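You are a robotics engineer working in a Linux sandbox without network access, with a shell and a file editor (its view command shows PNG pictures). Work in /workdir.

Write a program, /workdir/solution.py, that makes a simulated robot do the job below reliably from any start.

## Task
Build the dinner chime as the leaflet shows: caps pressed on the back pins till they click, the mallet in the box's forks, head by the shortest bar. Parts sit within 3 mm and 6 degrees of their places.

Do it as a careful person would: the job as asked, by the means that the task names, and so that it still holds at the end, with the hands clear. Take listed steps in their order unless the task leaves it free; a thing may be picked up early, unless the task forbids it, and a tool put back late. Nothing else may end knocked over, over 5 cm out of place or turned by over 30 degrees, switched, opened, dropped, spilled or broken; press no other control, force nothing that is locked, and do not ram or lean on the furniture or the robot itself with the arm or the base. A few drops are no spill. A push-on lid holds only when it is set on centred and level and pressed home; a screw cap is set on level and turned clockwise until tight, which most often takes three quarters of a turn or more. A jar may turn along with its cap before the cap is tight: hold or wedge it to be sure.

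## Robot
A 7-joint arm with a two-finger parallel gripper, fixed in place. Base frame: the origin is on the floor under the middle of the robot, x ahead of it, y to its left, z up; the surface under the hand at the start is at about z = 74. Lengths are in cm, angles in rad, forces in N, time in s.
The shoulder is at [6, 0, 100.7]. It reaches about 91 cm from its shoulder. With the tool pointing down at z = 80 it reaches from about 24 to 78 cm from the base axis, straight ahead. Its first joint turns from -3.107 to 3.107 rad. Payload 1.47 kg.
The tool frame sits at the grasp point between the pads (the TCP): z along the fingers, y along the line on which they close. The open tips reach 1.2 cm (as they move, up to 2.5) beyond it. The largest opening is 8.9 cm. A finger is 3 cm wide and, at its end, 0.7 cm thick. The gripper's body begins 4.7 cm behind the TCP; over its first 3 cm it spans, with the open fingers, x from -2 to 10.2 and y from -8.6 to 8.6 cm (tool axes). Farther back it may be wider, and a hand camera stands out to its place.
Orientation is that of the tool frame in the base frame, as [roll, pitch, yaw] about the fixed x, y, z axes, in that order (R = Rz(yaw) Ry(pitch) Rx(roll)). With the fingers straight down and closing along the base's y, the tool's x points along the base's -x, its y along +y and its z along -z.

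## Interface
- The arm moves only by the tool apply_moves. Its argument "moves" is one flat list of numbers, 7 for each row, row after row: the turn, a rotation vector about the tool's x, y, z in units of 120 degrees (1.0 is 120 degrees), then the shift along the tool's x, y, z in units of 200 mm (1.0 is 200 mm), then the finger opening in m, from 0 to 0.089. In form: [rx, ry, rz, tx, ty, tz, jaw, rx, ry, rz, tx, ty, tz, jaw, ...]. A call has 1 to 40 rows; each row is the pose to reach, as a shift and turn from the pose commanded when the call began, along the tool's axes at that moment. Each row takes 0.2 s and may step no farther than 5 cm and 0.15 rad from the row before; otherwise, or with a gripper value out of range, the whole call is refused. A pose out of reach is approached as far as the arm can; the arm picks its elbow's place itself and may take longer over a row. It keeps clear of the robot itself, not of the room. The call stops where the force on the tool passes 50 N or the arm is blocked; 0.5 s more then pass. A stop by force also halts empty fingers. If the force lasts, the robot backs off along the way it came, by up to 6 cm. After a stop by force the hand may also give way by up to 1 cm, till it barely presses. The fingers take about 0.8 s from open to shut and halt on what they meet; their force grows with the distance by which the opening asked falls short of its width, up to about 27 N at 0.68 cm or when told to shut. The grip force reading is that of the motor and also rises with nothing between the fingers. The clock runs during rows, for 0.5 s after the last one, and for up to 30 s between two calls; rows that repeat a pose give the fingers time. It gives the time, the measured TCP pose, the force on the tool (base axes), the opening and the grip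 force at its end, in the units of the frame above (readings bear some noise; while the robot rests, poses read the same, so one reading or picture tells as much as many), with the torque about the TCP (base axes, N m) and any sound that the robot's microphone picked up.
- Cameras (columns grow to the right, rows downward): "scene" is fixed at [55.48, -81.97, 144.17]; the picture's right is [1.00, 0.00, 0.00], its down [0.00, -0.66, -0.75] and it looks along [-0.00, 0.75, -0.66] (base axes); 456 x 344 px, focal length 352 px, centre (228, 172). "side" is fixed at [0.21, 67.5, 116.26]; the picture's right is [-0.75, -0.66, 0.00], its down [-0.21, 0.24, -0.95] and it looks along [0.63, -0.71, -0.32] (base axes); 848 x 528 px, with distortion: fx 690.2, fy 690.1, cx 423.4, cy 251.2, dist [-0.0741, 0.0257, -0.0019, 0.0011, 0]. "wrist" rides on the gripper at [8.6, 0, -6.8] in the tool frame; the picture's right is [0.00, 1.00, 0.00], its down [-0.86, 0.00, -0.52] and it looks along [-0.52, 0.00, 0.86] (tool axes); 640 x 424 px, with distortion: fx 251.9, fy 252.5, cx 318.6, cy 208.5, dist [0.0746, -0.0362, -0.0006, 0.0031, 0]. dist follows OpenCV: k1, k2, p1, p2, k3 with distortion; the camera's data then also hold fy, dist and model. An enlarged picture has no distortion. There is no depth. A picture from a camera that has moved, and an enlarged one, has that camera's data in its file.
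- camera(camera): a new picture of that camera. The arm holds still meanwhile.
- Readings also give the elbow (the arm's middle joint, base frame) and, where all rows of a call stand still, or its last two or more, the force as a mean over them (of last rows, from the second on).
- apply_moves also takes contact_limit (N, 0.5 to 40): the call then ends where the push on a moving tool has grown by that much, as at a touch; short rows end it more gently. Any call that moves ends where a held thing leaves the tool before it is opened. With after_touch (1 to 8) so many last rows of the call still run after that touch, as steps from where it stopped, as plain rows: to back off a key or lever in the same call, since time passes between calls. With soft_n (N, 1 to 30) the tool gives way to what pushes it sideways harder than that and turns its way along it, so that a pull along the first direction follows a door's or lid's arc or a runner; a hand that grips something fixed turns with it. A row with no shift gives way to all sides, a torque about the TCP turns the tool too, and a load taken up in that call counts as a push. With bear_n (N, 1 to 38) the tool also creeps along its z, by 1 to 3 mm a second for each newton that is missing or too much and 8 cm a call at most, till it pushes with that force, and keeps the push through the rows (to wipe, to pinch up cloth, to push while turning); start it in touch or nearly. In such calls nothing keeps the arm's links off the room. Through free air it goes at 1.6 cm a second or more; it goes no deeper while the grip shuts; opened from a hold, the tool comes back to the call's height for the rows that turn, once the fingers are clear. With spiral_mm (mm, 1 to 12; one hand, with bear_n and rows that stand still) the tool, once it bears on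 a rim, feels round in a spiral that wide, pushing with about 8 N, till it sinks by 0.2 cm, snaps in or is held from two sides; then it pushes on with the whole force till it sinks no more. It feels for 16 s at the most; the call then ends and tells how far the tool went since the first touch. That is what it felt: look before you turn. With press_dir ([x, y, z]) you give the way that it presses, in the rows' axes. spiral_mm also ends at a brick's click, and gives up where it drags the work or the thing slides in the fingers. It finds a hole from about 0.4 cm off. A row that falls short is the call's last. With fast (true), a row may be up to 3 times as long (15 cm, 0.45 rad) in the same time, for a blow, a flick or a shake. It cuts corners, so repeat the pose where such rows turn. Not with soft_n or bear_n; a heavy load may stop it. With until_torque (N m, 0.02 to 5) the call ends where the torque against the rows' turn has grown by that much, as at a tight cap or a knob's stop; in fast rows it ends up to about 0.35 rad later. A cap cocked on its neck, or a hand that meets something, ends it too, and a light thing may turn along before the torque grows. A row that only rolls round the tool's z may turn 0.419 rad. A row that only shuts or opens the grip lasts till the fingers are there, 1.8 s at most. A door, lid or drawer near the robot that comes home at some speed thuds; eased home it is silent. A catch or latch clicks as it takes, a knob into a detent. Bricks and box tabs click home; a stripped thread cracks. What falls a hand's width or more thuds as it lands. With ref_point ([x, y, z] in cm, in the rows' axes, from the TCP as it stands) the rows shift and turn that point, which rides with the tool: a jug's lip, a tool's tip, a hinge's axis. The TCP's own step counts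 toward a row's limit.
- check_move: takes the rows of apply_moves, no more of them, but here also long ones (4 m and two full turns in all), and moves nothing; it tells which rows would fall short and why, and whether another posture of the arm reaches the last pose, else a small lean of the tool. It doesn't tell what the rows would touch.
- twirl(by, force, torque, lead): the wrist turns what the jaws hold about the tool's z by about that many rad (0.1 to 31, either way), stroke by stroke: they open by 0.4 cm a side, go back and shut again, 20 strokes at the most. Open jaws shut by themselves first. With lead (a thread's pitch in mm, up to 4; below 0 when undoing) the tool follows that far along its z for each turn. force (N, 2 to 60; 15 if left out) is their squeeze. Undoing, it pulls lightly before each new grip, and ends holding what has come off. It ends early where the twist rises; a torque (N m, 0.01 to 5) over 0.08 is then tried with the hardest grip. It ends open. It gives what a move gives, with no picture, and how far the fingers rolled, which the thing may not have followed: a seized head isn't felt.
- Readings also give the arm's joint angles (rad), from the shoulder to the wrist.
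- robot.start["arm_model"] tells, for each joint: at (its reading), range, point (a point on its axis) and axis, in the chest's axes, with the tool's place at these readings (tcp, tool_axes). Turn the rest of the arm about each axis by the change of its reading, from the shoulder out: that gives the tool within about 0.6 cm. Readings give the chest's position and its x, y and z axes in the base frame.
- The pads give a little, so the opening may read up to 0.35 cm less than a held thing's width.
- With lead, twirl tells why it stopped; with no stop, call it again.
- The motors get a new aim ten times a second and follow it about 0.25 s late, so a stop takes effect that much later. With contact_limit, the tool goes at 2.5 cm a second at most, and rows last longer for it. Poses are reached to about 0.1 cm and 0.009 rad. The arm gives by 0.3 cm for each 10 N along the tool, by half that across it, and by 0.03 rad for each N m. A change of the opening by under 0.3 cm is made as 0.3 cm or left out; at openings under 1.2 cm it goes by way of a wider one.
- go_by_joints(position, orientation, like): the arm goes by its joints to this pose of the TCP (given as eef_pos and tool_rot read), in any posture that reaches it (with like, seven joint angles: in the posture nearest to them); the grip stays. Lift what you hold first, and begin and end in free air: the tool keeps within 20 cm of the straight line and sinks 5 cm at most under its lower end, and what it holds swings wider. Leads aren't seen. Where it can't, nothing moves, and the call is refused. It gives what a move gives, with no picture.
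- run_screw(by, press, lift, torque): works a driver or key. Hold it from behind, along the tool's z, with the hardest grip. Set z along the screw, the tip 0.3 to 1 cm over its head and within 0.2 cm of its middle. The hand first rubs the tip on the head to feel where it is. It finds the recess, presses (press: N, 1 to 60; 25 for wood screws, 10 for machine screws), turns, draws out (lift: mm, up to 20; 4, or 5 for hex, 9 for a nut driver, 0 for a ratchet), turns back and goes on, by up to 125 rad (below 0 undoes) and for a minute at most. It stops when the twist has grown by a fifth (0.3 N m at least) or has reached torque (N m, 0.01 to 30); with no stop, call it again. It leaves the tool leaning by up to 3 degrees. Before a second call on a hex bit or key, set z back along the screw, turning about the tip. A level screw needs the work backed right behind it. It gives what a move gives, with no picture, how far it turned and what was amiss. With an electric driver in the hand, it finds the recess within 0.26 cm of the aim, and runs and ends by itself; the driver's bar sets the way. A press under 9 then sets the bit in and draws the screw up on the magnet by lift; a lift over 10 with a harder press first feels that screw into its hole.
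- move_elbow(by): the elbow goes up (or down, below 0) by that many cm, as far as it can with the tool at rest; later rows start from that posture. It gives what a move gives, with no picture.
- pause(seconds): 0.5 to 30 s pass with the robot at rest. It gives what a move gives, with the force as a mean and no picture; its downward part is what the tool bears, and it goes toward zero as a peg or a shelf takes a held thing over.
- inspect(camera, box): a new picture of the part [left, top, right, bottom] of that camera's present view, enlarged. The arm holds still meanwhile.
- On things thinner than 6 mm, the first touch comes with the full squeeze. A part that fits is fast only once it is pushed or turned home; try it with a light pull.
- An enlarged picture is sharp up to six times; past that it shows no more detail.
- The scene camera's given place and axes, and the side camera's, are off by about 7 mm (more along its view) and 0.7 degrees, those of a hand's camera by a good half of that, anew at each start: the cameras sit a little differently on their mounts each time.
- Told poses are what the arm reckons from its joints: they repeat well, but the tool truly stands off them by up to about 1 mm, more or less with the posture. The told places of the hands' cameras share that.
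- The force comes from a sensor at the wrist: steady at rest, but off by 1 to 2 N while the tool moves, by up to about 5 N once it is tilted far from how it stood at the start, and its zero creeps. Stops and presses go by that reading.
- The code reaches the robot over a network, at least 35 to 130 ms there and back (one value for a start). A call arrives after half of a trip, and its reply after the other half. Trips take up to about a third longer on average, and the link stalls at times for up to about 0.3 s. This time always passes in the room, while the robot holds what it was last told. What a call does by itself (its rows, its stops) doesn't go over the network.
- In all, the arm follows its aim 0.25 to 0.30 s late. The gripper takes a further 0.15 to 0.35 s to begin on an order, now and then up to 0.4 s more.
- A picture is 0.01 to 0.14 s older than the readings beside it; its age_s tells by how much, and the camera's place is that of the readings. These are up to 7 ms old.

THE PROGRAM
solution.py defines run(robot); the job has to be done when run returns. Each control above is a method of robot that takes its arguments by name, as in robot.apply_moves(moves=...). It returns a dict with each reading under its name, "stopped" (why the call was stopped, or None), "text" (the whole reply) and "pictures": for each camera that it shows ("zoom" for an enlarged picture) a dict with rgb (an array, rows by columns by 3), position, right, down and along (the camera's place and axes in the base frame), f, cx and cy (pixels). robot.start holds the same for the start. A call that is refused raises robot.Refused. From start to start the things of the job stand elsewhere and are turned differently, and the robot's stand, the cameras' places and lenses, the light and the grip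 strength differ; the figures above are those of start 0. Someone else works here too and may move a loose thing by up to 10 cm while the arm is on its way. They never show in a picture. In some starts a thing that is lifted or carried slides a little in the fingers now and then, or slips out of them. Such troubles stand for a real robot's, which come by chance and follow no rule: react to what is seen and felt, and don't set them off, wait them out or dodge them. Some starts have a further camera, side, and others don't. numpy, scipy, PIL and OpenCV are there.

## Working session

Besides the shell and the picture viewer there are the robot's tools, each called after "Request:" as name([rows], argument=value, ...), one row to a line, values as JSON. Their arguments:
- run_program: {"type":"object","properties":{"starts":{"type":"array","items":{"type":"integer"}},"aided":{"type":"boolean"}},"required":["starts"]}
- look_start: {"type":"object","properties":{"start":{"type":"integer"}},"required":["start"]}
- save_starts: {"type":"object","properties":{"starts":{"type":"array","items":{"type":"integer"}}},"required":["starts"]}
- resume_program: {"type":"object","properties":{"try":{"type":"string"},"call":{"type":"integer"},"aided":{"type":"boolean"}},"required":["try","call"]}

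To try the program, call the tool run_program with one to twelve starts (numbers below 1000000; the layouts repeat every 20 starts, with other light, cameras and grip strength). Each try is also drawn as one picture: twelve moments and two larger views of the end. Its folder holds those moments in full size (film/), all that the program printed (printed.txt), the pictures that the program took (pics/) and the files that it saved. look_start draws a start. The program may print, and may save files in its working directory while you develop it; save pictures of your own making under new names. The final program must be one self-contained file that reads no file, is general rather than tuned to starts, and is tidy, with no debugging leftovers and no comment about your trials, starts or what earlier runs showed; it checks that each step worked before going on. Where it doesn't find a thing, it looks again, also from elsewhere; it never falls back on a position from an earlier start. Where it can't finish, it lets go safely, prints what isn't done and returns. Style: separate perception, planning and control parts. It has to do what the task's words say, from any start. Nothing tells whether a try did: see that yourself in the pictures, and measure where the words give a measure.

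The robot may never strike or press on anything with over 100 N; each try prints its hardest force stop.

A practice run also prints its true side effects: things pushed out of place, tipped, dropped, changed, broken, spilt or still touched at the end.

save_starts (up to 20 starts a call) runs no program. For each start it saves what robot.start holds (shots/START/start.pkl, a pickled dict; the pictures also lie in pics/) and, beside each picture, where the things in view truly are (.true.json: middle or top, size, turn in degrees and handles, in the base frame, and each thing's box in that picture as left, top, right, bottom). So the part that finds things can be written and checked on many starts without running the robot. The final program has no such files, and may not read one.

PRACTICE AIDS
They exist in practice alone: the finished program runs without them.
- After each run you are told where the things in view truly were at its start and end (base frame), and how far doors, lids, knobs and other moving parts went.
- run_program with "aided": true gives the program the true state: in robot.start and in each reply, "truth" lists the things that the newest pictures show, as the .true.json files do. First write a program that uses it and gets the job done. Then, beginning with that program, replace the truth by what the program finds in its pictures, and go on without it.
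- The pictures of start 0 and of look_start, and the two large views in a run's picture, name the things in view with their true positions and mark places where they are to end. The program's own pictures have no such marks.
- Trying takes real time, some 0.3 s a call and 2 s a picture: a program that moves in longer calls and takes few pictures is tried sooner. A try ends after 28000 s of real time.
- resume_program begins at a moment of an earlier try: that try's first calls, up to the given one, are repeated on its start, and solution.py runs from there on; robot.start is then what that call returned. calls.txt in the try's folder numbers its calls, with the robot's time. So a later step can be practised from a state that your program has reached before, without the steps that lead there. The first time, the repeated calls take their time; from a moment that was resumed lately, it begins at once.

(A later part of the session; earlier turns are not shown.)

```bash
cd /workdir; cat src/30_scene.py src/40_plan.py
```

```text
# ---------------------------------------------------------------------------------------------------------------------
# Perception: what is known of the table
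# ---------------------------------------------------------------------------------------------------------------------

@dataclass(eq=False)
class Part:
    shape: Shape
    pose: np.ndarray
    quality: float = 0.0
    seen_in: View = None


@dataclass
class Scene:
    """The box, the parts still lying about, the steps done and the furniture of the kit."""
    wanted: list
    table_z: float = TABLE_Z
    box: np.ndarray = None
    loose: list = field(default_factory=list)
    done: list = field(default_factory=list)
    stands: dict = field(default_factory=dict)

    @property
    def top_z(self):
        return self.table_z + BOX_HEIGHT

    def set_box(self, pose):
        self.box = flat_pose(*pose[:2, 3], self.top_z, yaw_of(pose))

    def lying(self, shape):
        return [part for part in self.loose if part.shape is shape]

    def needed(self, shape):
        return sum(step.shape is shape and step not in self.done for step in self.wanted)

    def missing(self):
        return [shape for shape in {step.shape: None for step in self.wanted} if len(self.lying(shape)) < self.needed(shape)]

    def fork_screens(self, box):
        return [apply(box, cuboid((1.3, 2.6, 2.8), (x, MALLET_SEAT[1], 1.4))) for x in FORK_XS]

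    def fit_box(self, guess, view, screens, reaches):
        return fit_shape(assembly(self.done), guess, [view], (0.5, 0.5, 0.01, 0.001, 0.001, 0.03), reaches,
                         self.fork_screens(guess) + list(screens))

    def follow_box(self, view, screens=()):
        """Sharpen the box's pose from a view, or find where it has gone; tells whether the view shows it well."""
        fit = self.fit_box(self.box, view, screens, (0.6, 0.3, 0.15, 0.08))
        if fit.support < 0.72 or max(fit.spread[:2]) > 0.1:
            found = find_box(view, self.top_z, yaw_of(self.box))
            if found is None:
                return False
            fit = self.fit_box(found.pose, view, screens, (1.0, 0.6, 0.3, 0.15, 0.08))
            if fit.support < 0.72 or max(fit.spread[:2]) > 0.1:
                return False
        self.set_box(fit.pose)
        return True

    def update(self, view):
        """Take over what a view shows of the loose parts: where they lie now, and which are gone."""
        for kind in {step.shape.kind for step in self.wanted if step not in self.done}:
            for shape, fit in find_parts(view, kind, self.table_z + LAID_OUT_AT[kind]):
                if self.needed(shape) and self._may_lie_at(shape, fit.pose, view):
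                    self._note(Part(shape, fit.pose, fit.support * min(fit.seen, 0.8), view))
        box = [apply(self.box, cuboid((28.0, 26.0, 8.0), (0, 0, -0.5)))]
        for part in [part for part in self.loose if part.seen_in is not view]:
            spine = apply(part.pose, np.linspace(-0.4, 0.4, 9)[:, None] * [part.shape.size[0], 0, 0])
            share = view.share(part.shape.pieces[0].shade, spine, box)
            if share is not None and share < 0.15 and np.linalg.norm(part.pose[:3, 3] - view.eye) < 45:
                self.loose.remove(part)
        self._note_stands()

    def follow(self, part, view):
        """Sharpen a part's pose from a near view; tells whether it is still there."""
        if part.seen_in is not view:
            fit = fit_lying(part.shape, part.pose, [view])
            if fit.support > 0.8 and fit.seen > 0.3 and fit.spread[0] < 0.1:
                part.pose, part.seen_in = fit.pose, view
        return part.seen_in is view

    def _may_lie_at(self, shape, pose, view):
        """Parts on the box and the drawings on the leaflet are not loose parts."""
        if self.box is not None:
            x, y, _ = np.abs(apply(inverse(self.box), pose[:3, 3]))
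            body = apply(self.box, cuboid((BOX_SIZE[0] - 3, BOX_SIZE[1] - 3, 3.0), (0, 0, 1.5)))
            if x < BOX_SIZE[0] / 2 and y < BOX_SIZE[1] / 2 or behind_hull(view.eye, body, pose[None, :3, 3])[0]:
                return False
        return shape is not CAP or (view.share("table", apply(pose, ring(2.2))) or 0) > 0.25

    def _note(self, new):
        """A sighting sharpens the known part at that place; one elsewhere has to be clear or wanted to count."""
        known = sorted(self.lying(new.shape), key=lambda part: gap_xy(part.pose, new.pose))
        if known and gap_xy(known[0].pose, new.pose) < 1.5:
            if new.quality > min(known[0].quality - 0.1, 0.7):
                known[0].pose, known[0].quality, known[0].seen_in = new.pose, new.quality, new.seen_in
        elif len(known) < self.needed(new.shape):
            self.loose.append(new)
        elif new.quality > 0.72:
            if known[0].seen_in is not new.seen_in and gap_xy(known[0].pose, new.pose) < 12 and new.shape is not CAP \
                    and (len(known) == 1 or distance_to([(known[0].pose, new.shape.size)], new.pose[None, :3, 3])[0] < 1.0):
                self.loose.remove(known[0])
            self.loose.append(new)

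    def _note_stands(self):
        """The rack lies under the bars and the holder under the mallet, as long as those have not been taken."""
        bars = [part.pose for part in self.loose if part.shape.kind == "bar"]
        if "rack" not in self.stands and len(bars) == len(BARS):
            centre = np.mean([pose[:2, 3] for pose in bars], axis=0)
            rack = flat_pose(*centre, self.table_z, yaw_of(bars[0]) + math.pi / 2)
            self.stands["rack"] = [(rack @ flat_pose(0, y, RACK_HEIGHT / 2), (23.0, 1.2, RACK_HEIGHT)) for y in (-4.0, 4.0)] \
                + [(rack @ flat_pose(x, 0, 0.3), (1.2, 9.2, 0.6)) for x in (-10.6, 10.6)]
        for mallet in self.lying(MALLET):
            if abs(mallet.pose[2, 3] - self.table_z - LAID_OUT_AT["mallet"]) < 0.2:
                holder = flat_pose(*mallet.pose[:2, 3], self.table_z, yaw_of(mallet.pose))
                self.stands["holder"] = [(holder @ flat_pose(-0.3, 0, 0.25), (14.5, 3.6, 0.5))] \
                    + [(holder @ flat_pose(x, 0, 1.6), (1.0, 2.3, 3.2)) for x in (-6.52, 5.98)]

    def obstacles(self, but=None):
        """Everything that the hand has to keep off, as (pose, size) of cuboids."""
        things = [(self.box @ flat_pose(0, 0, -BOX_HEIGHT / 2), BOX_SIZE[:2] + (BOX_HEIGHT,))]
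        things += [(self.box @ flat_pose(x, MALLET_SEAT[1], 1.35), (1.0, 2.3, 2.7)) for x in FORK_XS]
        things += [(self.box @ flat_pose(*pin_xy(column, back), PIN_HEIGHT / 2), (0.5, 0.5, PIN_HEIGHT))
                   for column in range(4) for back in (False, True)]
        things += [thing for stand in self.stands.values() for thing in stand]
        parts = [(step.shape, self.box @ step.seat) for step in self.done if step is not but]
        for shape, pose in parts + [(part.shape, part.pose) for part in self.loose if part is not but]:
            things.append((pose, shape.size))
            if shape is MALLET:
                things.append((pose @ flat_pose(HEAD_X, 0, 0), (2 * HEAD_RADIUS,) * 3))
        return things


def envelope(shape, pose, margin=0.25):
    """Convex bodies that hold a part with some margin."""
    return [apply(pose, cuboid(np.ptp(piece.points, axis=0) + 2 * margin, (piece.points.max(axis=0) + piece.points.min(axis=0)) / 2))
            for piece in shape.pieces if piece.shade != "hole"]


# ---------------------------------------------------------------------------------------------------------------------
# Planning
# ---------------------------------------------------------------------------------------------------------------------

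WRIST_BEHIND_TCP, WRIST_OFFSET, WRIST_RADIUS = 24.7, 7.6, 6.0
LONGEST_STRETCH = 64.2
WRIST_TURN_LIMIT = rad(168)
FINGER_HALF_WIDTH = 1.5
OUT_OF_THE_QUESTION = 1e3


@dataclass
class GraspStyle:
    """How a kind of part is taken, across its width."""
    tips_at: float          # height of the fingers' lowest edge, from the part's middle
    offsets: tuple          # along its length
    best_offset: float
    offset_scale: float
    leans: tuple            # degrees about the closing line; above 0 the camera rises
    best_lean: float
    lean_scale: float
    rolls: tuple = (0,)     # degrees about the part's length, where it lies and where it is seated
    roll_scale: float = 5.0


LEANS = (-15, -8, 0, 8, 15, 22, 30, 38, 45)
GRASP_STYLES = {
    "strip": GraspStyle(-0.35, tuple(np.linspace(-8, 8, 9)), 2.0, 5.0, LEANS, 0.0, 24.0, (0, -2, 2, -4, 4, -7, 7), 3.5),
    "bar": GraspStyle(-0.9, (-1.2, -0.6, 0.0, 0.6, 1.2), 0.2, 1.0, LEANS, 0.0, 18.0),
    "cap": GraspStyle(-0.45, (0.0,), 0.0, 1.0, (0, 8, 15, 22, 30, 36, 42, 48, 54), 12.0, 30.0),
    "mallet": GraspStyle(-1.2, (-3.6, -2.0, 0.0, 1.5, 3.0), 1.5, 5.0, LEANS, 0.0, 28.0, (0, -10, 10, -20, 20, -30, 30), 20.0),
}


@dataclass
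class Grasp:
    tool: np.ndarray        # where the TCP goes
    opening: float          # on the way there
    grip: np.ndarray        # the part's pose in the tool frame once it is held
    cost: float


def hand_pose(position, heading, lean=0.0, roll=0.0):
    """Fingers down with the camera toward the heading; then leaning that way, then rolled sideways."""
    return pose_of(Rotation.from_euler("xyz", [math.pi + roll, -lean, heading]).as_matrix(), position)


def hand_angles(pose):
    roll, pitch, heading = Rotation.from_matrix(pose[:3, :3]).as_euler("xyz")
    return heading, -pitch, wrap(roll - math.pi)


def polar(azimuth, radius, z):
    return np.array([SHOULDER[0] + radius * math.cos(azimuth), SHOULDER[1] + radius * math.sin(azimuth), z])


def wrist_turn(pose):
    """The heading as counted from straight away from the robot; the last joint cannot take it through half a turn."""
    return wrap(yaw_of(pose) - azimuth_of(pose[:3, 3]))


def wrist_centre(pose):
    along = pose[:3, 2]
    joint = pose[:3, 3] - WRIST_BEHIND_TCP * along
    inward = SHOULDER - joint - ((SHOULDER - joint) @ along) * along
    return joint + WRIST_OFFSET * inward / max(np.linalg.norm(inward), 1e-6)


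def stretch(pose):
    return float(np.linalg.norm(wrist_centre(pose) - SHOULDER))


def within_reach(pose, limit=LONGEST_STRETCH):
    """The pose, drawn toward the robot as far as it has to be."""
    inward = SHOULDER - polar(azimuth_of(pose[:3, 3]), 0.25, SHOULDER[2])
    while stretch(pose) > limit and radius_of(pose[:3, 3]) > 30:
        pose = shifted(pose, inward)
    return pose


def posture_cost(pose, rise):
    """How awkward the pose, and the way down to it from that much higher, is for the arm."""
    length, turn = max(stretch(pose), stretch(shifted(pose, UP * rise)) - 0.3), abs(wrist_turn(pose))
    if length > LONGEST_STRETCH or turn > WRIST_TURN_LIMIT:
        return OUT_OF_THE_QUESTION
    return 0.12 * max(length - 60.0, 0) ** 2 + (max(turn - rad(100), 0) / rad(50)) ** 2


def hand_points(opening, tip):
    """Points on the fingers, and on the rest of the hand, in the tool frame."""
    fingers = [[x, side * (opening / 2 + share * thick), tip - height]
               for height, thick in ((0, 0.7), (0.5, 0.7), (1.0, 0.8), (1.6, 0.9), (2.3, 1.1), (3.0, 1.25), (3.7, 1.4), (4.5, 2.2), (5.5, 3.0), (6.5, 4.1))
               for x in np.linspace(-FINGER_HALF_WIDTH, FINGER_HALF_WIDTH, 7) for side in (-1, 1) for share in (0.0, 1.0)]
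    camera = [[x, y, -4.7] for x in (6.0, 8.2, 10.4) for y in (-2.5, 0.0, 2.5)]
    body = np.vstack([ring(1.0, count=16) * [4.0, 5.5, 0] + UP * z for z in (-7.7, -11.0, -15.0, -19.0, -23.0)])
    return np.array(fingers), np.vstack([camera, body])


def distance_to(things, points):
    nearest = np.full(len(points), 99.0)
    for pose, size in things:
        out = np.abs((points - pose[:3, 3]) @ pose[:3, :3]) - np.array(size) / 2
        nearest = np.minimum(nearest, np.linalg.norm(np.maximum(out, 0), axis=1) + np.minimum(out.max(axis=1), 0))
    return nearest


def crowding_cost(tool, opening, things, table_z):
    """How near the hand comes to anything. The finger tips may come close over what lies right under them."""
    fingers, rest = (apply(tool, points) for points in hand_points(opening, tip_length(opening)))
    lowest = fingers[:, 2].min()
    beside = [(pose, size) for pose, size in things if apply(pose, cuboid(size))[:, 2].max() > lowest - 0.08]
    gaps = [distance_to(beside, fingers).min() + 0.1 if beside else 9.0,
            min(distance_to(things, rest).min(), rest[:, 2].min() - table_z) - 0.6,
            distance_to(things, wrist_centre(tool)[None])[0] - WRIST_RADIUS - 0.6]
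    if min(gaps) < -0.15 or lowest < table_z:
        return OUT_OF_THE_QUESTION
    return 12.0 * max(0.6 - min(gaps), 0) ** 2


def hand_on_part(width, tips_at, offset, lean, roll=0.0, opening=0.0):
    """The tool's pose in a part's frame. A leaning finger takes the part near its lower corner."""
    tool = hand_pose(np.zeros(3), 0.0, lean)
    corner = np.array([-math.copysign(FINGER_HALF_WIDTH, lean), 0.0, tip_length(width)])
    anchor = corner * [np.interp(abs(lean), np.radians([0, 10, 45]), [0.0, 0.4, 0.95]), 1, 1]
    lift = abs(math.sin(roll)) * (opening / 2 + 0.7)
    return shifted(tool, [offset - apply(tool, anchor)[0], 0.0, tips_at + lift - apply(tool, corner)[2]])


def likenesses(shape):
    """The turns about its upright axis that leave a part as it was."""
    count = {"cap": 24, "mallet": 1}.get(shape.kind, 2)
    return [flat_pose(0, 0, 0, 2 * math.pi * k / count) for k in range(count)]


def release_opening(shape):
    return shape.size[1] + 1.0


def plan_seating(scene, step, grip, turn_now=None):
    """The best of the part's like seats for this grip, in the box's frame, and its cost."""
    things, style = scene.obstacles(but=step), GRASP_STYLES[step.shape.kind]
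    options = []
    for likeness in likenesses(step.shape):
        for roll in style.rolls:
            lift = abs(math.sin(rad(roll))) * (2.0 if step.shape is STRIP else 0.0)
            seat = step.seat @ likeness @ twist([0, 0, lift, rad(roll), 0, 0])
            tool = scene.box @ seat @ inverse(grip)
            travel = 0.0 if turn_now is None else 0.1 * abs(wrist_turn(tool) - turn_now)
            options.append((posture_cost(tool, 6.0) + travel + (roll / style.roll_scale) ** 2, tool, seat))
    best = (None, OUT_OF_THE_QUESTION)
    for cost, tool, seat in sorted(options, key=lambda option: option[0]):
        if cost >= best[1]:
            break
        cost += crowding_cost(tool, release_opening(step.shape), things, scene.table_z)
        if cost < best[1]:
            best = (seat, cost)
    return best


def plan_grasp(scene, part, step, near=None):
    """The best way to take a part such that it can also be seated; `near` is a hand pose to stay close to."""
    style, width = GRASP_STYLES[part.shape.kind], part.shape.size[1]
    turns = likenesses(part.shape) if part.shape is CAP else [np.eye(4), flat_pose(0, 0, 0, math.pi)]
    options = []
    for index, turn in enumerate(turns):
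        sign = 1.0 if part.shape is CAP else turn[0, 0]
        for offset in style.offsets:
            for lean in style.leans:
                for roll in style.rolls:
                    for play, tightness in ((1.3, 0.0), (0.7, 0.6)):
                        along = sign * offset if part.shape is MALLET else offset
                        held = hand_on_part(width, style.tips_at, along, rad(lean), rad(roll), width + play)
                        tool = part.pose @ turn @ twist([0, 0, 0, rad(roll), 0, 0]) @ held
                        cost = posture_cost(tool, 5.0) + tightness + (roll / style.roll_scale) ** 2 \
                            + ((offset - style.best_offset) / style.offset_scale) ** 2 + ((lean - style.best_lean) / style.lean_scale) ** 2
                        if near is not None:
                            cost += 0.1 * abs(wrist_turn(tool) - wrist_turn(near))
                        grip = inverse(turn @ held) if part.shape is MALLET else inverse(held)
                        options.append((Grasp(tool, width + play, grip, cost), (index if part.shape is MALLET else 0, along, lean)))
    things = scene.obstacles(but=part)
    seating, best = {}, None
    for grasp, key in sorted(options, key=lambda option: option[0].cost):
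        if grasp.cost >= (best.cost if best else OUT_OF_THE_QUESTION):
            break
        grasp.cost += crowding_cost(grasp.tool, grasp.opening, things, scene.table_z)
        if step is not None and grasp.cost < OUT_OF_THE_QUESTION:
            if key not in seating:
                seating[key] = plan_seating(scene, step, grasp.grip)[1]
            grasp.cost += seating[key]
        if grasp.cost < (best.cost if best else OUT_OF_THE_QUESTION):
            best = grasp
    return best


def plan_path(start, turn_now, goal, step_cm, step_rad):
    """Poses from start to goal that swing round the shoulder and keep the last joint off its limit."""
    def numbers(pose, turn):
        _, lean, roll = hand_angles(pose)
        return np.array([azimuth_of(pose[:3, 3]), radius_of(pose[:3, 3]), pose[2, 3], turn, lean, roll])

    first, last = numbers(start, turn_now), numbers(goal, wrist_turn(goal))
    limit = max(LONGEST_STRETCH - 1.0, stretch(start), stretch(goal)) + 0.01
    change = np.abs(last - first)
    extent = max((change[0] * max(first[1], last[1]) + change[1] + change[2]) / step_cm, (change[0] + change[3:].sum()) / step_rad)
    path = [start]
    for share in np.linspace(0, 1, 6 * math.ceil(extent) + 2)[1:]:
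        azimuth, radius, z, turn, lean, roll = first + (last - first) * share
        path.append(within_reach(hand_pose(polar(azimuth, radius, z), azimuth + turn, lean, roll), limit))
    rows = [start]
    for before, pose in zip(path, path[1:]):
        if np.linalg.norm(pose[:3, 3] - rows[-1][:3, 3]) > step_cm or np.linalg.norm(turn_between(rows[-1], pose)) > step_rad:
            rows.append(before)
    return rows[1:] + [goal]


def camera_pose(target, distance, heading, lean):
    """The hand's pose from which its camera sees the target a little above the middle of the picture."""
    tool = hand_pose(np.zeros(3), heading, lean)
    sight = tool[:3, :3] @ np.array([-0.33, 0.0, 0.94])
    return within_reach(shifted(tool, target - distance * sight - apply(tool, (8.6, 0.0, -6.8))), LONGEST_STRETCH - 1.5)



def survey_poses(table_z, azimuth_now):
    """Hand poses whose pictures together cover the table, beginning on the side that the hand is on."""
    azimuths = np.radians([-60, -20, 20] if azimuth_now < rad(-20) else [20, -20, -60])
    return [hand_pose(polar(azimuth, 52.0, table_z + 38.0), azimuth, rad(31)) for azimuth in azimuths]
```

```bash
cd /workdir; cat src/50_arm.py src/60_job.py; cat tools/dev.py
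```

```text
# ---------------------------------------------------------------------------------------------------------------------
# Control
# ---------------------------------------------------------------------------------------------------------------------

class Setback(Exception):
    """A try at a step went wrong in a way that a fresh look and another try may mend."""


class Dropped(Setback):
    """The held part has left the fingers."""


class Unfinished(Exception):
    """The job cannot be finished."""


class Arm:
    """Moves in the base frame, on top of the robot's rows."""

    def __init__(self, robot):
        self.robot = robot
        self.jaw = robot.start["opening"]
        self.holding = None
        self.clicks = 0
        self._note(robot.start)

    def _note(self, reply):
        self.reply = reply
        self.pose = pose_of(Rotation.from_euler("xyz", reply["tool_rot"]).as_matrix(), reply["eef_pos"])
        self.opening = reply["opening"]

    @property
    def z(self):
        return self.pose[2, 3]

    @property
    def turn(self):
        """The wrist's turn, unwrapped to the side that the last joint is really on."""
        turn = wrist_turn(self.pose)
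        return turn + 2 * math.pi * round((-self.reply["joint angles"][6] - turn) / (2 * math.pi))

    def _send(self, poses, **options):
        """Run one row for each pose. Returns why the call was stopped, if it was."""
        moves = []
        for pose in poses:
            step = inverse(self.pose) @ pose
            moves += [*turn_between(np.eye(4), step) / rad(120), *step[:3, 3] / 20.0, min(self.jaw, 8.9) / 100]
        self._note(self.robot.apply_moves(moves=[float(value) for value in moves], **options))
        heard = self.reply["text"].lower().partition("heard:")[2].partition("\n")[0]
        self.clicks += "snap" in heard or "click" in heard
        if self.holding is not None and self.opening < self.holding.size[1] - 0.6:
            self.holding = None
            raise Dropped("it slipped out of the fingers")
        return self.reply["stopped"]

    def travel(self, goal, opening=None):
        """Through free air to the goal, where the arm comes to rest."""
        if opening is not None:
            self.jaw = opening
        step_cm, step_rad = (4.5, 0.135) if self.holding is None else (3.0, 0.11)
        for _ in range(12):
            rows = plan_path(self.pose, self.turn, goal, step_cm, step_rad)
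            last = len(rows) <= 20
            stopped = self._send(rows + [goal] * 2 if last else rows[:18])
            if stopped and "force" in stopped:
                raise Setback("the hand met something on its way")
            if last and np.linalg.norm(self.pose[:3, 3] - goal[:3, 3]) < 0.5 and np.linalg.norm(turn_between(self.pose, goal)) < 0.03:
                return
            if last and not stopped:
                break
        raise Setback("the arm did not reach a pose")

    def slide(self, goal, speed, limit=None, rest=0):
        """Straight to the goal at a speed in cm/s. With a force limit, tells whether a touch ended the move."""
        step = inverse(self.pose) @ goal
        six = np.concatenate([step[:3, 3], turn_between(np.eye(4), step)])
        count = max(math.ceil(np.linalg.norm(six[:3]) / (0.2 * speed)), math.ceil(np.linalg.norm(six[3:]) / 0.08), 1)
        count = min(count, 40 - rest)
        rows = [self.pose @ twist(six * k / count) for k in range(1, count + 1)] + [goal] * rest
        stopped = self._send(rows, **({} if limit is None else {"contact_limit": limit}))
        return bool(stopped) and "force" in stopped

    def lower(self, depth, speed, limit):
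        return self.slide(shifted(self.pose, -UP * depth), speed, limit)

    def rise_to(self, z, speed=12.0, rest=0):
        if z > self.z + 0.1:
            self.slide(within_reach(shifted(self.pose, UP * (z - self.z)), max(LONGEST_STRETCH + 0.3, stretch(self.pose))), speed, rest=rest)

    def set_jaw(self, opening):
        self.jaw, self.holding = opening, None
        self._send([self.pose])

    def close_on(self, shape):
        """Shut the fingers; tells whether something as wide as this part is between them."""
        self.set_jaw(0.0)
        if -0.5 < self.opening - shape.size[1] < 0.4:
            self.holding = shape
        return self.holding is not None


class Eye:
    """The hand camera. Its told pose is finer than the tool's reading, so each picture also sharpens the arm's pose."""

    def __init__(self, robot, arm):
        self.robot, self.arm = robot, arm
        self.mount = Mount()
        self._on_tool = []

    def look(self):
        return self._view(self.robot.camera(camera="wrist")["pictures"]["wrist"])

    def zoom(self, view, point, times):
        """An enlarged picture round a point; `view` is a plain one from the same place."""
        height, width = view.rgb.shape[:2]
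        half = np.array([width, height]) / (2 * times)
        centre = np.clip(view.project(point[None])[0][0], half, np.array([width, height]) - half)
        box = [int(round(value)) for value in (*(centre - half), *(centre + half))]
        return self._view(self.robot.inspect(camera="wrist", box=box)["pictures"]["zoom"])

    def _view(self, picture):
        told = told_pose(picture)
        if len(self._on_tool) < 8:
            self._on_tool.append(inverse(self.arm.pose) @ told)
        on_tool = np.array(self._on_tool)
        mean = pose_of(Rotation.from_matrix(on_tool[:, :3, :3]).mean().as_matrix(), on_tool[:, :3, 3].mean(axis=0))
        self.arm.pose = told @ inverse(mean)
        return View(picture, self.arm.pose, self.arm.opening, self.mount)



# ---------------------------------------------------------------------------------------------------------------------
# The job
# ---------------------------------------------------------------------------------------------------------------------

TRANSIT_HEIGHT = 13.0
TOUCH_FORCE = 4.0


class Job:
    def __init__(self, robot):
        self.arm = Arm(robot)
        self.eye = Eye(robot, self.arm)
        self.scene = Scene(leaflet_steps())
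        self.grip = None

    @property
    def transit_z(self):
        return self.scene.table_z + TRANSIT_HEIGHT

    def cross_to(self, goal, opening=None):
        """Up clear of everything, then across to a pose that is at least as high."""
        self.arm.rise_to(self.transit_z)
        self.arm.travel(goal, opening)

    def over(self, tool):
        return within_reach(shifted(tool, UP * max(self.transit_z - tool[2, 3], 0.0)))

    # Getting to know the table

    def survey(self):
        views = []
        for pose in survey_poses(self.scene.table_z, azimuth_of(self.arm.pose[:3, 3])):
            self.cross_to(pose, 8.9)
            views.append(self.eye.look())
        fits = [(find_box(view, self.scene.top_z), view) for view in views]
        fit, view = max((item for item in fits if item[0]), key=lambda item: item[0].support * item[0].seen)
        self.scene.set_box(fit.pose)
        views += self.calibrate(view)
        for view in views:
            self.scene.update(view)

    def calibrate(self, first):
        """Feel the height of the box's top, and fit the camera's mount to views of the box from several sides."""
        scene, views = self.scene, []
        middle = scene.box[:3, 3]
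        for turn, lean in ((-80, 10), (0, 22), (80, 0)):
            self.cross_to(camera_pose(middle, 26.0, azimuth_of(middle) + rad(turn), rad(lean)))
            views.append(self.eye.look())
        then = self.fit_mount(scene.box, [first] + views)
        scene.set_box(then)

        def spot():
            return min((apply(scene.box, (x, y, 0)) for x, y in ((0, -8.0), (0, 10.0), (-11.5, 1.5), (11.5, 1.5))), key=radius_of)

        for _ in range(3):
            self.cross_to(hand_pose(spot() + UP * 7.0, yaw_of(self.arm.pose)), 0.0)
            self.find_box_again(self.eye.look())
            if np.linalg.norm(spot()[:2] - self.arm.pose[:2, 3]) < 0.8:
                break
        if self.arm.lower(7.0, 2.0, 3.0):
            scene.table_z = self.arm.z - tip_length(0.0) - BOX_HEIGHT
            scene.set_box(scene.box)
            self.fit_mount(flat_pose(*then[:2, 3], scene.top_z, yaw_of(then)), [first] + views)
        return views

    def fit_mount(self, box, views):
        return fit_shape(BOX, box, views, (2.0, 2.0, 0.05, 0.002, 0.002, 0.2), (1.5, 1.0, 0.8, 0.5, 0.3, 0.15, 0.1),
                         self.scene.fork_screens(box), self.eye.mount).pose

    def find_box_again(self, view, screens=()):
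        """Tells whether the view at hand showed the box; if not, it is looked for from higher up."""
        if self.scene.follow_box(view, screens):
            return True
        for distance, turn in ((30.0, 0.0), (38.0, 0.7), (38.0, -0.7)):
            middle = self.scene.box[:3, 3]
            self.cross_to(camera_pose(middle, distance, azimuth_of(middle) + turn, rad(22)))
            view = self.eye.look()
            if self.scene.follow_box(view, envelope(self.arm.holding, view.tool @ self.grip) if self.arm.holding else ()):
                return False
        raise Setback("the box is not to be seen")

    # Taking a part

    def choose(self, step):
        for search in (False, True):
            if search:
                for pose in survey_poses(self.scene.table_z, azimuth_of(self.arm.pose[:3, 3])):
                    self.cross_to(pose, 8.9)
                    self.scene.update(self.eye.look())
            options = [(plan_grasp(self.scene, part, step, self.arm.pose), part) for part in self.scene.lying(step.shape)]
            options = [option for option in options if option[0]]
            if options:
                return min(options, key=lambda option: option[0].cost)
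        raise Unfinished(f"no part within reach for the {step.name}")

    def fetch(self, step):
        arm, scene = self.arm, self.scene
        for _ in range(4):
            grasp, part = self.choose(step)
            on_part = inverse(part.pose) @ grasp.tool

            def tool_at(height):
                return shifted(part.pose @ on_part, UP * height)

            def still_there():
                before, view = part.pose, self.eye.look()
                scene.update(view)
                if part in scene.loose and not scene.follow(part, view):
                    scene.loose.remove(part)
                part.pose = min((part.pose @ like for like in likenesses(part.shape)), key=lambda pose: abs(wrap(yaw_of(pose) - yaw_of(before))))
                return part in scene.loose

            self.cross_to(self.over(grasp.tool), grasp.opening + 2.0)
            if not still_there():
                continue
            arm.jaw = grasp.opening
            if arm.slide(tool_at(2.8), 2.5, TOUCH_FORCE + 2, rest=2):
                raise Setback("the hand met something over the part")
            if not still_there():
                continue
            arm.slide(tool_at(2.2), 2.5)
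            if arm.slide(tool_at(0.0), 1.5, TOUCH_FORCE) and arm.z > tool_at(0.2)[2, 3]:
                raise Setback("a finger came down on something")
            if not arm.close_on(step.shape):
                arm.set_jaw(grasp.opening)
                raise Setback("the fingers did not close on the part")
            scene.loose.remove(part)
            self.grip = grasp.grip
            arm.slide(shifted(arm.pose, UP * 2.5), 4.0)
            return
        raise Setback("the part was not where it was seen")

    # Seating it

    def sight(self, step):
        """Look how the part lies in the hand and where the box stands; tells whether the hand could stay put."""
        view = self.eye.look()
        close = self.eye.zoom(view, apply(view.tool, self.grip[:3, 3]), 4.0) if step.shape is CAP else view
        fit = fit_in_hand(step.shape, self.grip, close)
        self.grip = inverse(view.tool) @ fit.pose
        return self.find_box_again(view, envelope(step.shape, fit.pose))

    def seat(self, step):
        arm, scene = self.arm, self.scene

        def tool_at(height):
            return shifted(scene.box @ seat @ inverse(self.grip), UP * height)

        for _ in range(6):
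            seat, _ = plan_seating(scene, step, self.grip, arm.turn)
            if seat is None:
                raise Unfinished("no way to seat it")
            if gap_xy(arm.pose, tool_at(0.0)) > 1.0:
                self.cross_to(self.over(tool_at(0.0)))
                if not self.sight(step) or gap_xy(arm.pose, self.over(tool_at(0.0))) > 2.5:
                    continue
            arm.slide(tool_at(step.entry + 0.6), 3.0, rest=2)
            if not self.sight(step) or gap_xy(arm.pose, tool_at(0.0)) > 1.0:
                continue
            arm.slide(tool_at(step.entry + 0.35), 1.0, rest=1)
            arm.slide(tool_at(-0.2), 1.0, TOUCH_FORCE)
            if arm.z - tool_at(0.0)[2, 3] < step.entry - 0.45:
                break
        else:
            raise Setback("it did not go on")
        if step.shape is CAP:
            clicks = arm.clicks
            for force in (8.0, 12.0, 16.0, 20.0, 25.0):
                arm.slide(shifted(arm.pose, -UP * force * 0.07), 1.0, force)
                if arm.clicks > clicks:
                    break
        arm.set_jaw(release_opening(step.shape))
        arm.rise_to(self.transit_z, 5.0, rest=2)
        scene.done.append(step)
        scene.follow_box(self.eye.look())

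    def build(self, step):
        for _ in range(3):
            try:
                self.fetch(step)
                self.seat(step)
                return
            except Setback as setback:
                print(f"{step.name}: {setback}")
                if self.arm.holding is not None:
                    break
        raise Unfinished(f"the {step.name} could not be seated")

    def run(self):
        self.survey()
        for step in self.scene.wanted:
            self.build(step)
        self.cross_to(camera_pose(self.scene.box[:3, 3], 28.0, azimuth_of(self.scene.box[:3, 3]), rad(22)), 8.9)
        self.scene.follow_box(self.eye.look())


def run(robot):
    job = Job(robot)
    try:
        job.run()
    except (Unfinished, Setback) as reason:
        print("Not done:", reason)


# ===== development logger (not part of the final file) =====
import pickle as _pickle, traceback as _tb, json as _json
np.set_printoptions(precision=2, suppress=True, linewidth=200)
_LOG = []; _VIEWS = []; _STATE = {'n': 0, 't': 0.0, 'job': None, 'truth': None}
def _log(*a): _LOG.append('[%d %.0fs] ' % (_STATE['n'], _STATE['t']) + ' '.join(str(x) for x in a))
def _p(T): return '(%.2f %.2f %.2f|%.1f %.1f %.1f)' % (*T[:3, 3], *np.degrees(Rotation.from_matrix(T[:3, :3]).as_euler('xyz')))
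def _d(a, b):
    t = inverse(a) @ b
    return '<%.2f %.2f %.2f|%.1f %.1f %.1f>' % (*t[:3, 3], *np.degrees(turn_between(np.eye(4), t)))
class _Robot:
    def __init__(s, r): s._r = r; s.start = r.start; s.Refused = r.Refused
    def __getattr__(s, name):
        f = getattr(s._r, name)
        def g(**k):
            r = f(**k); _STATE['n'] += 1; _STATE['t'] = r.get('time_s', _STATE['t']); _STATE['truth'] = r.get('truth') or _STATE['truth']
            if name not in ('camera', 'inspect'):
                extra = [l for l in r['text'].split('\n') if l.split(':')[0] not in ('time_s', 'eef_pos', 'tool_rot', 'wrist_force', 'mean force', 'ft_torque', 'opening', 'grasp_force', 'joint angles', 'elbow', 'chest position', 'chest axes') and not l.startswith('joints allow')]
                _log('  ', name[:5], len(k.get('moves', [])) // 7, {a: b for a, b in k.items() if a != 'moves'} or '', r.get('eef_pos'), 'F', r.get('wrist_force'), 'o', r.get('opening'), 'g', r.get('grasp_force'), ' / '.join(e.replace('the force on the tool changed by as much as was asked', 'TOUCH').split('; the commanded')[0][:150] for e in extra))
            return r
        return g
def _wrap(owner, name, show):
    glob = owner is None
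    f = globals()[name] if glob else getattr(owner, name)
    def g(*a, **k):
        r = f(*a, **k); show(r, *a, **k); return r
    if glob: globals()[name] = g
    else: setattr(owner, name, g)
def _pre(owner, name, show):
    f = getattr(owner, name)
    def g(*a, **k):
        show(*a, **k); return f(*a, **k)
    setattr(owner, name, g)
def _view(r, eye, picture):
    j = _STATE['job']; r.n = _STATE['n']; sc = j.scene
    _VIEWS.append(dict({k: v for k, v in picture.items() if k != 'rgb'}, n=r.n, tool=r.tool, opening=eye.arm.opening, mount=eye.mount.error.copy(), box=sc.box, table_z=sc.table_z,
                       grip=j.grip, holding=getattr(eye.arm.holding, 'size', None), done=[sc.wanted.index(s) for s in sc.done], truth=_STATE['truth'],
                       loose=[(p.shape.size, p.pose) for p in sc.loose]))
_wrap(Eye, '_view', _view)
_fs = fit_shape
def fit_shape(shape, guess, views, *a, **k):
    r = _fs(shape, guess, views, *a, **k)
    import sys
    who = sys._getframe(1).f_code.co_name
    if who == 'fit_lying': who = sys._getframe(2).f_code.co_name
    if who not in ('<listcomp>', 'find_box', 'find_parts', 'fit_in_hand'):
        _log(who, shape.kind, _p(r.pose), _d(guess, r.pose), 'sup %.2f seen %.2f err %.2f' % (r.support, r.seen, r.error), 'sd', (r.spread * [10, 10, 10, 57, 57, 57]))
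    return r
_wrap(None, 'fit_in_hand', lambda r, shape, grip, view, *a: _log('in_hand', shape.kind, _p(inverse(view.tool) @ r.pose), _d(view.tool @ grip, r.pose), 'sup %.2f seen %.2f err %.2f' % (r.support, r.seen, r.error), 'sd', (r.spread * [10, 10, 10, 57, 57, 57])))
def _true_in_hand(r, shape, grip, view, *a):
    T = _STATE['truth']
    if T:
        t = min(T, key=lambda t: np.linalg.norm(np.array(t['centre']) - r.pose[:3, 3]))
        _log('   TRUE', t['name'], 'in tool', apply(inverse(view.tool), t['centre']), 'est-true', r.pose[:3, 3] - t['centre'], 'tilt', t['tilt'], 'est %.1f' % np.degrees(tilt_of(r.pose)))
_wrap(None, 'fit_in_hand', _true_in_hand)
_wrap(Scene, 'update', lambda r, sc, view, *a, **k: _log('update', view.n, ' '.join('%s%.0f(%.1f %.1f q%.2f)' % (p.shape.kind[0], p.shape.size[0], *p.pose[:2, 3], p.quality) for p in sc.loose if p.seen_in is view), 'n', len(sc.loose)))
_wrap(None, 'plan_grasp', lambda r, sc, part, *a, **k: _log('plan', part.shape.kind, _p(part.pose), r and ('c%.1f' % r.cost, np.degrees(hand_angles(r.tool)), 't%.0f s%.1f' % (np.degrees(wrist_turn(r.tool)), stretch(r.tool)), _p(r.grip))))
_pre(Job, 'build', lambda j, step: _log('=====', step.name, 'table_z %.2f' % j.scene.table_z))
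_pre(Job, 'seat', lambda j, step, *a: _log('-- seat'))
_print = print
def print(*a): _log('PRINT', *a); _print('[%d]' % _STATE['n'], *a)
_init = Job.__init__
def _newinit(self, robot): _init(self, robot); _STATE['job'] = self
Job.__init__ = _newinit
_run = run
def run(robot):
    try: _run(_Robot(robot))
    except Exception: _log(_tb.format_exc()); _print(_tb.format_exc()[-600:])
    finally:
        open('log.txt', 'w').write('\n'.join(_LOG) + '\n'); _pickle.dump(_VIEWS, open('views.pkl', 'wb'))
        _print('t %.0f calls %d done %d' % (_STATE['t'], _STATE['n'], len(_STATE['job'].scene.done)))
```

```bash
cd /workdir; cat tools/data.py tools/draw.py tools/lg.sh tools/sub.py tools/tr.py tools/tile.py; ls runs runs/009* | head -60; ls /tmp/*.py; cat /tmp/pl.py /tmp/ih.py
```

```text
import pickle,glob,re,numpy as np,sys
sys.path.insert(0,'/workdir/tools')
from tr import truth
def sets(pat='runs/00[67]*/log.pkl'):
    for f in sorted(glob.glob('/workdir/'+pat)):
        s=int(re.search(r'start(\d+)',f).group(1))
        yield s,pickle.load(open(f,'rb')),truth(s%20)
def load(*parts):
    import types
    m=types.ModuleType('sol'); sys.modules['sol']=m
    src=''.join(open(f).read() for f in sorted(glob.glob('/workdir/src/[0-9]*.py')))
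    open('/tmp/sol_built.py','w').write(src)
    exec(compile(src,'/tmp/sol_built.py','exec'),m.__dict__); return m
def run_views(S,run,only=None):
    import cv2
    F=[f for f in sorted(glob.glob(f'/workdir/runs/{run}/pics/*.png'),key=lambda f:int(f.split('/')[-1].split('_')[0])) if not f.split('/')[-1].startswith('000')]
    P=pickle.load(open(f'/workdir/runs/{run}/views.pkl','rb')); F=F[len(F)-len(P):]; assert len(F)==len(P),(len(F),len(P))
    out=[]
    for p,f in zip(P,F):
        p['zoom']='zoom' in f; p['file']=f
        if only is None or only(p): p['rgb']=cv2.imread(f)[:,:,::-1]; out.append(p)
    return out
def mkview(S,p):
    m=S.Mount(); m.error=p['mount']; v=S.View(p,p['tool'],p['opening'],m); v.n=p['n']; return v
def shape_of(S,size):
    return min([S.STRIP,S.CAP,S.MALLET]+S.BARS,key=lambda s:abs(s.size[0]-size[0])+abs(s.size[1]-size[1]))
import cv2,numpy as np
def draw(S,view,items,scale=2,screens=False,crop=None):
    im=cv2.resize(view.rgb.astype(np.uint8),None,fx=scale,fy=scale,interpolation=cv2.INTER_CUBIC)
    def dot(px,c,r=1):
        for u,v in (px+0.5)*scale-0.5:
            if abs(u)<9999 and abs(v)<9999: cv2.circle(im,(int(round(u*8)),int(round(v*8))),r*6,c,-1,cv2.LINE_AA,3)
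    for shape,pose in items:
        eye=S.apply(S.inverse(pose),view.eye)
        for pc in shape.pieces:
            p,_=S.outline_points(pc,eye)
            if len(p): P=S.apply(pose,p); dot(view.project(P[view.sees(P)])[0],(255,0,255))
    if screens:
        for h in view.screens:
            p,_=S.outline_points(S.Piece(h,'',0.1),view.eye); dot(view.project(p)[0],(0,255,255))
    if crop: im=im[crop[1]*scale:crop[3]*scale,crop[0]*scale:crop[2]*scale]
    return im
def tile(ims,cols,f='/workdir/viz/a.png'):
    h,w=ims[0].shape[:2]; ims=[cv2.resize(i,(w,h)) for i in ims]
    while len(ims)%cols: ims.append(np.zeros_like(ims[0]))
    cv2.imwrite(f,np.vstack([np.hstack(ims[i:i+cols]) for i in range(0,len(ims),cols)])[:,:,::-1])
#!/bin/bash
# lg.sh run from to
awk -v a=$2 -v b=$3 '{n=substr($1,2)+0; if(n>=a&&n<=b) print}' /workdir/runs/$1/log.txt | grep -v "] plan" | sed -e 's/ sd \[.*//' -e "s/{'contact_limit': \([0-9.]*\)}/L\1/" -e 's/  */ /g' | cut -c1-${4:-170}
def sub(p,*pairs):
    p='/workdir/'+p; s=open(p).read()
    for a,b in pairs:
        assert s.count(a)==1,(p,s.count(a),a)
        s=s.replace(a,b)
    open(p,'w').write(s)
def between(p,a,b,new):
    p='/workdir/'+p; s=open(p).read(); i=s.index(a); j=len(s) if b is None else s.index(b,i+1)
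    open(p,'w').write(s[:i]+new+s[j:])
import json,math,sys
def truth(i):
    T={}
    for cam in ('scene','wrist','side'):
        for t in json.load(open(f'/workdir/shots/{i}/pics/000_{cam}.true.json'))['things']:
            T[(t['name'],tuple(t['centre']))]=t
    return list(T.values())
if __name__=='__main__':
  for i in range(20):
    T=truth(i)
    def f(t): return '(%.0f,%.0f|%.0f r%.0f)'%(t['centre'][0],t['centre'][1],t['yaw'],math.hypot(t['centre'][0]-6,t['centre'][1]))
    g=lambda n:' '.join(f(t) for t in T if t['name']==n)
    print(i,'box',g('sound box'),'str',g('cushion strip'),'bar',g('long chime bar'),'mal',g('mallet'),'capR',sorted(round(math.hypot(t['centre'][0]-6,t['centre'][1])) for t in T if t['name']=='pin cap'), {t['foot_top_z'][0] for t in T if t['name']=='sound box'})
  print({(t['name'],tuple(t['size'])) for i in range(20) for t in truth(i)})
import sys,cv2,numpy as np
# tile.py out cols scale files...
out,cols,sc=sys.argv[1],int(sys.argv[2]),float(sys.argv[3])
ims=[cv2.imread(f) for f in sys.argv[4:]]
h,w=int(ims[0].shape[0]*sc),int(ims[0].shape[1]*sc)
ims=[cv2.resize(i,(w,h),interpolation=cv2.INTER_AREA) for i in ims]
for i,f in zip(ims,sys.argv[4:]): cv2.putText(i,f.split('/')[-1][:-4],(3,14),0,0.45,(0,255,255),1)
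while len(ims)%cols: ims.append(np.zeros_like(ims[0]))
cv2.imwrite(out,np.vstack([np.hstack(ims[i:i+cols]) for i in range(0,len(ims),cols)]))
runs:
002_start1
003_start0
004_start0
005_start0
006_start22
006_start28
006_start31
006_start37
007_start21
007_start23
007_start24
007_start26
007_start32
007_start33
007_start34
007_start35
008_start0
008_start21
008_start23
008_start28
009_start41
009_start44
009_start45
009_start46
009_start47
009_start49
009_start50
009_start51
009_start52
009_start53
009_start54
009_start55

runs/009_start41:
calls.txt
film
film.png
log.txt
pics
printed.txt
solution.py
views.pkl

runs/009_start44:
calls.txt
film
film.png
log.txt
pics
printed.txt
solution.py
views.pkl

runs/009_start45:
calls.txt
film
film.png
log.txt
pics
/tmp/cal.py
/tmp/col.py
/tmp/det.py
/tmp/ih.py
/tmp/lay.py
/tmp/leaf.py
/tmp/pl.py
/tmp/pl2.py
/tmp/run.py
/tmp/slides.py
/tmp/sol_built.py
/tmp/t1.py
/tmp/t2.py
/tmp/v.py
import sys; sys.path.insert(0,'/workdir/tools')
from data import *
import time
S=load()
names={'cushion strip':S.STRIP,'pin cap':S.CAP,'mallet':S.MALLET,'longest chime bar':S.BARS[0],'long chime bar':S.BARS[1],'short chime bar':S.BARS[2],'shortest chime bar':S.BARS[3]}
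for s in range(20):
    T=truth(s); sc=S.Scene(S.leaflet_steps()); t0=time.time()
    t=[t for t in T if t['name']=='sound box'][0]; sc.set_box(S.flat_pose(*t['centre'][:2],78.3,np.radians(t['yaw'])))
    for t in T:
        sh=names.get(t['name'])
        if sh: sc.loose.append(S.Part(sh,S.flat_pose(*t['centre'][:2],74+S.LAID_OUT_AT[sh.kind],np.radians(t['yaw']+(90 if sh.kind=='bar' else 0)))))
    sc._note_stands(); o=[]
    for st in sc.wanted:
        G=[(S.plan_grasp(sc,p,st),p) for p in sc.lying(st.shape)]; G=[g for g in G if g[0]]
        if not G: o.append(st.shape.kind+':NONE'); continue
        g,p=min(G,key=lambda g:g[0].cost); h,l,r=np.degrees(S.hand_angles(g.tool))
        if g.cost>1.5: o.append('%s c%.1f l%.0f r%.0f t%.0f x%.1f w%.1f s%.1f'%(st.shape.kind,g.cost,l,r,np.degrees(S.wrist_turn(g.tool)),g.grip[0,3],g.opening,S.stretch(g.tool)))
        sc.loose.remove(p); sc.done.append(st)
    print(s,'%.0fs'%(time.time()-t0),' | '.join(o))
import sys; sys.path.insert(0,'/workdir/tools')
from data import *; from draw import *
S=load()
P=run_views(S,sys.argv[1]); want=[int(a) for a in sys.argv[2:]]
ims=[]
for p in P:
    if p['n'] in want:
        v=mkview(S,p); it=[(S.BOX,p['box'])] if p['box'] is not None else []
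        if p['holding']: it.append((shape_of(S,p['holding']),v.tool@p['grip']))
        ims.append(draw(S,v,it,1))
tile(ims,3 if len(ims)>4 else 2)
```

View /workdir/start0/pics/000_scene.png

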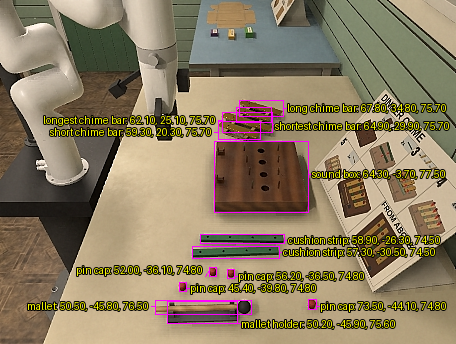

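View /workdir/start0/pics/000_side.png

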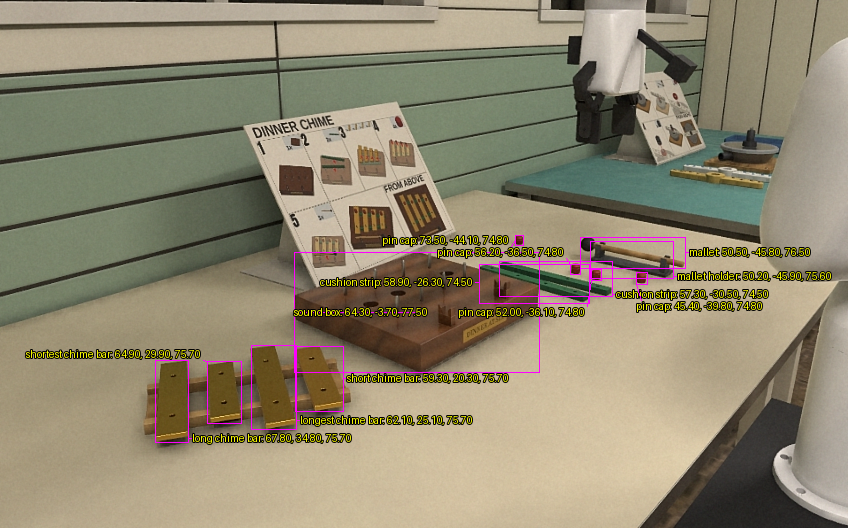

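```bash
cd /workdir; for r in 009_start41 009_start44 009_start45 009_start50; do echo "#### $r"; grep -n -B9 -A3 "left the tool" runs/$r/log.txt | grep -v "] plan" | sed -e 's/ sd \[.*//' -e 's/  */ /g' | cut -c1-230; done
```

```text
#### 009_start41
265-[197 316s] update 197 c2(76.2 -36.0 q0.80) m20(69.1 -45.5 q0.74) n 2
266-[198 320s] apply 16 {'contact_limit': 6.0} [75.93, -35.74, 80.12] F [-1.5, 0.2, 0.0] o 2.89 g 0.0 
267-[199 320s] update 199 c2(76.2 -36.0 q0.80) m20(69.1 -45.5 q0.67) n 2
268-[200 322s] apply 2 [75.87, -35.82, 79.5] F [-0.5, 0.4, 0.3] o 2.89 g 0.1 
269-[201 324s] apply 8 {'contact_limit': 4.0} [75.91, -35.84, 77.28] F [-1.0, 0.0, 0.1] o 2.89 g 0.1 
270-[202 325s] apply 1 [75.98, -35.76, 77.27] F [-0.5, 0.1, 0.5] o 1.6 g 28.2 
271-[203 327s] apply 4 [75.92, -35.85, 79.76] F [-0.6, 0.0, -0.3] o 1.6 g 28.3 
272-[203 327s] -- seat
273-[204 328s] apply 4 [75.89, -35.83, 86.94] F [-0.6, 0.2, -0.1] o 1.6 g 28.0 
274:[205 330s] apply 11 [73.45, -19.1, 87.03] F [-0.4, 0.3, 0.0] o 0.0 g 22.9 heard: thud / stopped in row 6: the held thing left the tool
275-[205 330s] PRINT cap of the shortest bar: it slipped out of the fingers
276-[206 334s] apply 14 [54.84, 17.76, 112.03] F [-0.7, 0.4, -0.2] o 8.87 g 0.1 
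277-[207 334s] update 207 n 1
#### 009_start44
235-[172 279s] update 172 c2(13.3 -62.4 q0.80) n 3
236-[173 283s] apply 17 {'contact_limit': 6.0} [13.38, -62.53, 80.01] F [0.2, -0.3, 0.0] o 2.92 g 0.0 
237-[174 283s] update 174 c2(13.3 -62.4 q0.80) n 3
238-[175 284s] apply 2 [13.39, -62.52, 79.33] F [0.2, -0.4, 0.0] o 2.92 g 0.0 
239-[176 286s] apply 8 {'contact_limit': 4.0} [13.34, -62.46, 77.2] F [-0.1, -0.3, -0.1] o 2.92 g 0.1 
240-[177 288s] apply 1 [13.32, -62.47, 77.19] F [0.1, -0.3, -0.2] o 1.55 g 21.2 
241-[178 289s] apply 4 [13.27, -62.45, 79.73] F [-0.3, -0.2, -0.1] o 1.55 g 20.8 
242-[178 289s] -- seat
243-[179 290s] apply 4 [13.19, -62.4, 86.91] F [0.5, -0.1, -0.1] o 1.55 g 20.6 
244:[180 292s] apply 18 [22.6, -62.64, 87.02] F [0.2, -0.6, -0.1] o 0.0 g 16.4 heard: thud / stopped in row 4: the held thing left the tool
245-[180 292s] PRINT cap of the short bar: it slipped out of the fingers
247-[181 294s] apply 8 [40.55, -76.84, 86.97] F [0.4, -0.1, 0.2] o 4.92 g 0.1 
248-[182 294s] update 182 c2(40.9 -77.6 q0.80) n 2
249-[183 298s] apply 17 {'contact_limit': 6.0} [40.44, -76.87, 80.03] F [0.5, -0.2, 0.1] o 2.92 g 0.2 
250-[184 298s] update 184 c2(40.9 -77.6 q0.80) n 2
251-[185 299s] apply 2 [40.47, -76.85, 79.25] F [0.6, -0.3, -0.1] o 2.92 g 0.0 
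252-[186 301s] apply 8 {'contact_limit': 4.0} [40.45, -76.84, 77.19] F [0.3, -0.2, -0.3] o 2.92 g 0.0 
253-[187 303s] apply 1 [40.45, -76.84, 77.21] F [0.4, -0.3, 0.2] o 1.6 g 21.1 
254-[188 304s] apply 4 [40.44, -76.81, 79.65] F [0.2, -0.5, -0.2] o 1.6 g 21.1 
255-[188 304s] -- seat
256-[189 306s] apply 4 [40.42, -76.81, 87.03] F [0.7, -0.1, -0.3] o 1.6 g 20.6 
257:[190 309s] apply 12 [53.74, -51.99, 87.02] F [0.5, -0.3, -0.1] o 0.0 g 16.3 stopped in row 12: the held thing left the tool
258-[190 309s] PRINT cap of the short bar: it slipped out of the fingers
259-[191 311s] apply 10 [31.95, -45.02, 112.0] F [0.1, -0.5, -0.4] o 8.88 g 0.0 
260-[192 311s] update 192 m20(25.9 -79.5 q0.69) c2(19.6 -71.2 q0.80) n 2
#### 009_start45
273-[204 334s] update 204 c2(73.9 -39.9 q0.80) n 2
274-[205 338s] apply 16 {'contact_limit': 6.0} [73.64, -39.82, 80.21] F [0.0, 0.3, 0.6] o 2.83 g 0.0 
275-[206 338s] update 206 c2(73.9 -40.0 q0.80) n 2
276-[207 339s] apply 2 [73.6, -39.73, 79.46] F [0.2, 0.1, 0.5] o 2.88 g 0.1 
277-[208 341s] apply 8 {'contact_limit': 4.0} [73.58, -39.89, 77.31] F [0.2, 0.1, 0.5] o 2.88 g 0.1 
278-[209 343s] apply 1 [73.62, -39.78, 77.33] F [0.1, 0.2, 0.2] o 1.55 g 27.7 
279-[210 344s] apply 4 [73.64, -39.87, 79.93] F [0.3, 0.2, 0.5] o 1.55 g 28.0 
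280-[210 344s] -- seat
281-[211 346s] apply 3 [73.63, -39.86, 86.97] F [0.2, 0.1, 0.3] o 1.55 g 27.5 
282:[212 348s] apply 15 [76.63, -20.34, 87.1] F [0.4, 0.9, 0.3] o 0.0 g 22.6 stopped in row 8: the held thing left the tool
283-[212 348s] PRINT cap of the shortest bar: it slipped out of the fingers
284-[213 351s] apply 14 [54.83, 17.8, 112.05] F [-0.1, 0.2, 0.3] o 8.84 g 0.0 
285-[214 351s] update 214 n 1
#### 009_start50
294-[214 328s] apply 10 [69.63, -37.14, 86.87] F [0.3, 0.3, -0.4] o 4.84 g 0.0 
295-[215 328s] update 215 c2(69.4 -37.2 q0.80) m20(68.4 -45.7 q0.78) n 2
296-[216 332s] apply 16 {'contact_limit': 6.0} [69.49, -37.18, 79.9] F [-0.1, 0.0, -0.2] o 2.84 g 0.0 
297-[217 332s] update 217 c2(69.4 -37.1 q0.80) n 2
298-[218 333s] apply 2 [69.49, -37.19, 79.39] F [0.1, 0.4, -0.5] o 2.84 g 0.0 
299-[219 335s] apply 8 {'contact_limit': 4.0} [69.48, -37.15, 77.09] F [-0.1, 0.2, -0.2] o 2.84 g 0.1 
300-[220 336s] apply 1 [69.48, -37.13, 77.17] F [0.1, 0.1, -0.6] o 1.6 g 28.1 
301-[221 338s] apply 4 [69.47, -37.15, 79.65] F [0.0, 0.3, -0.5] o 1.6 g 27.8 
302-[221 338s] -- seat
303:[222 339s] apply 4 [69.53, -37.12, 86.91] F [-0.1, 0.3, -0.3] o 0.0 g 22.7 stopped in row 4: the held thing left the tool
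304-[222 339s] PRINT cap of the shortest bar: it slipped out of the fingers
305-[223 342s] apply 13 [31.96, -45.03, 111.95] F [0.4, -0.1, -0.2] o 8.88 g 0.1 
306-[224 342s] update 224 m20(68.4 -45.6 q0.78) c2(70.8 -33.9 q0.59) n 2
```

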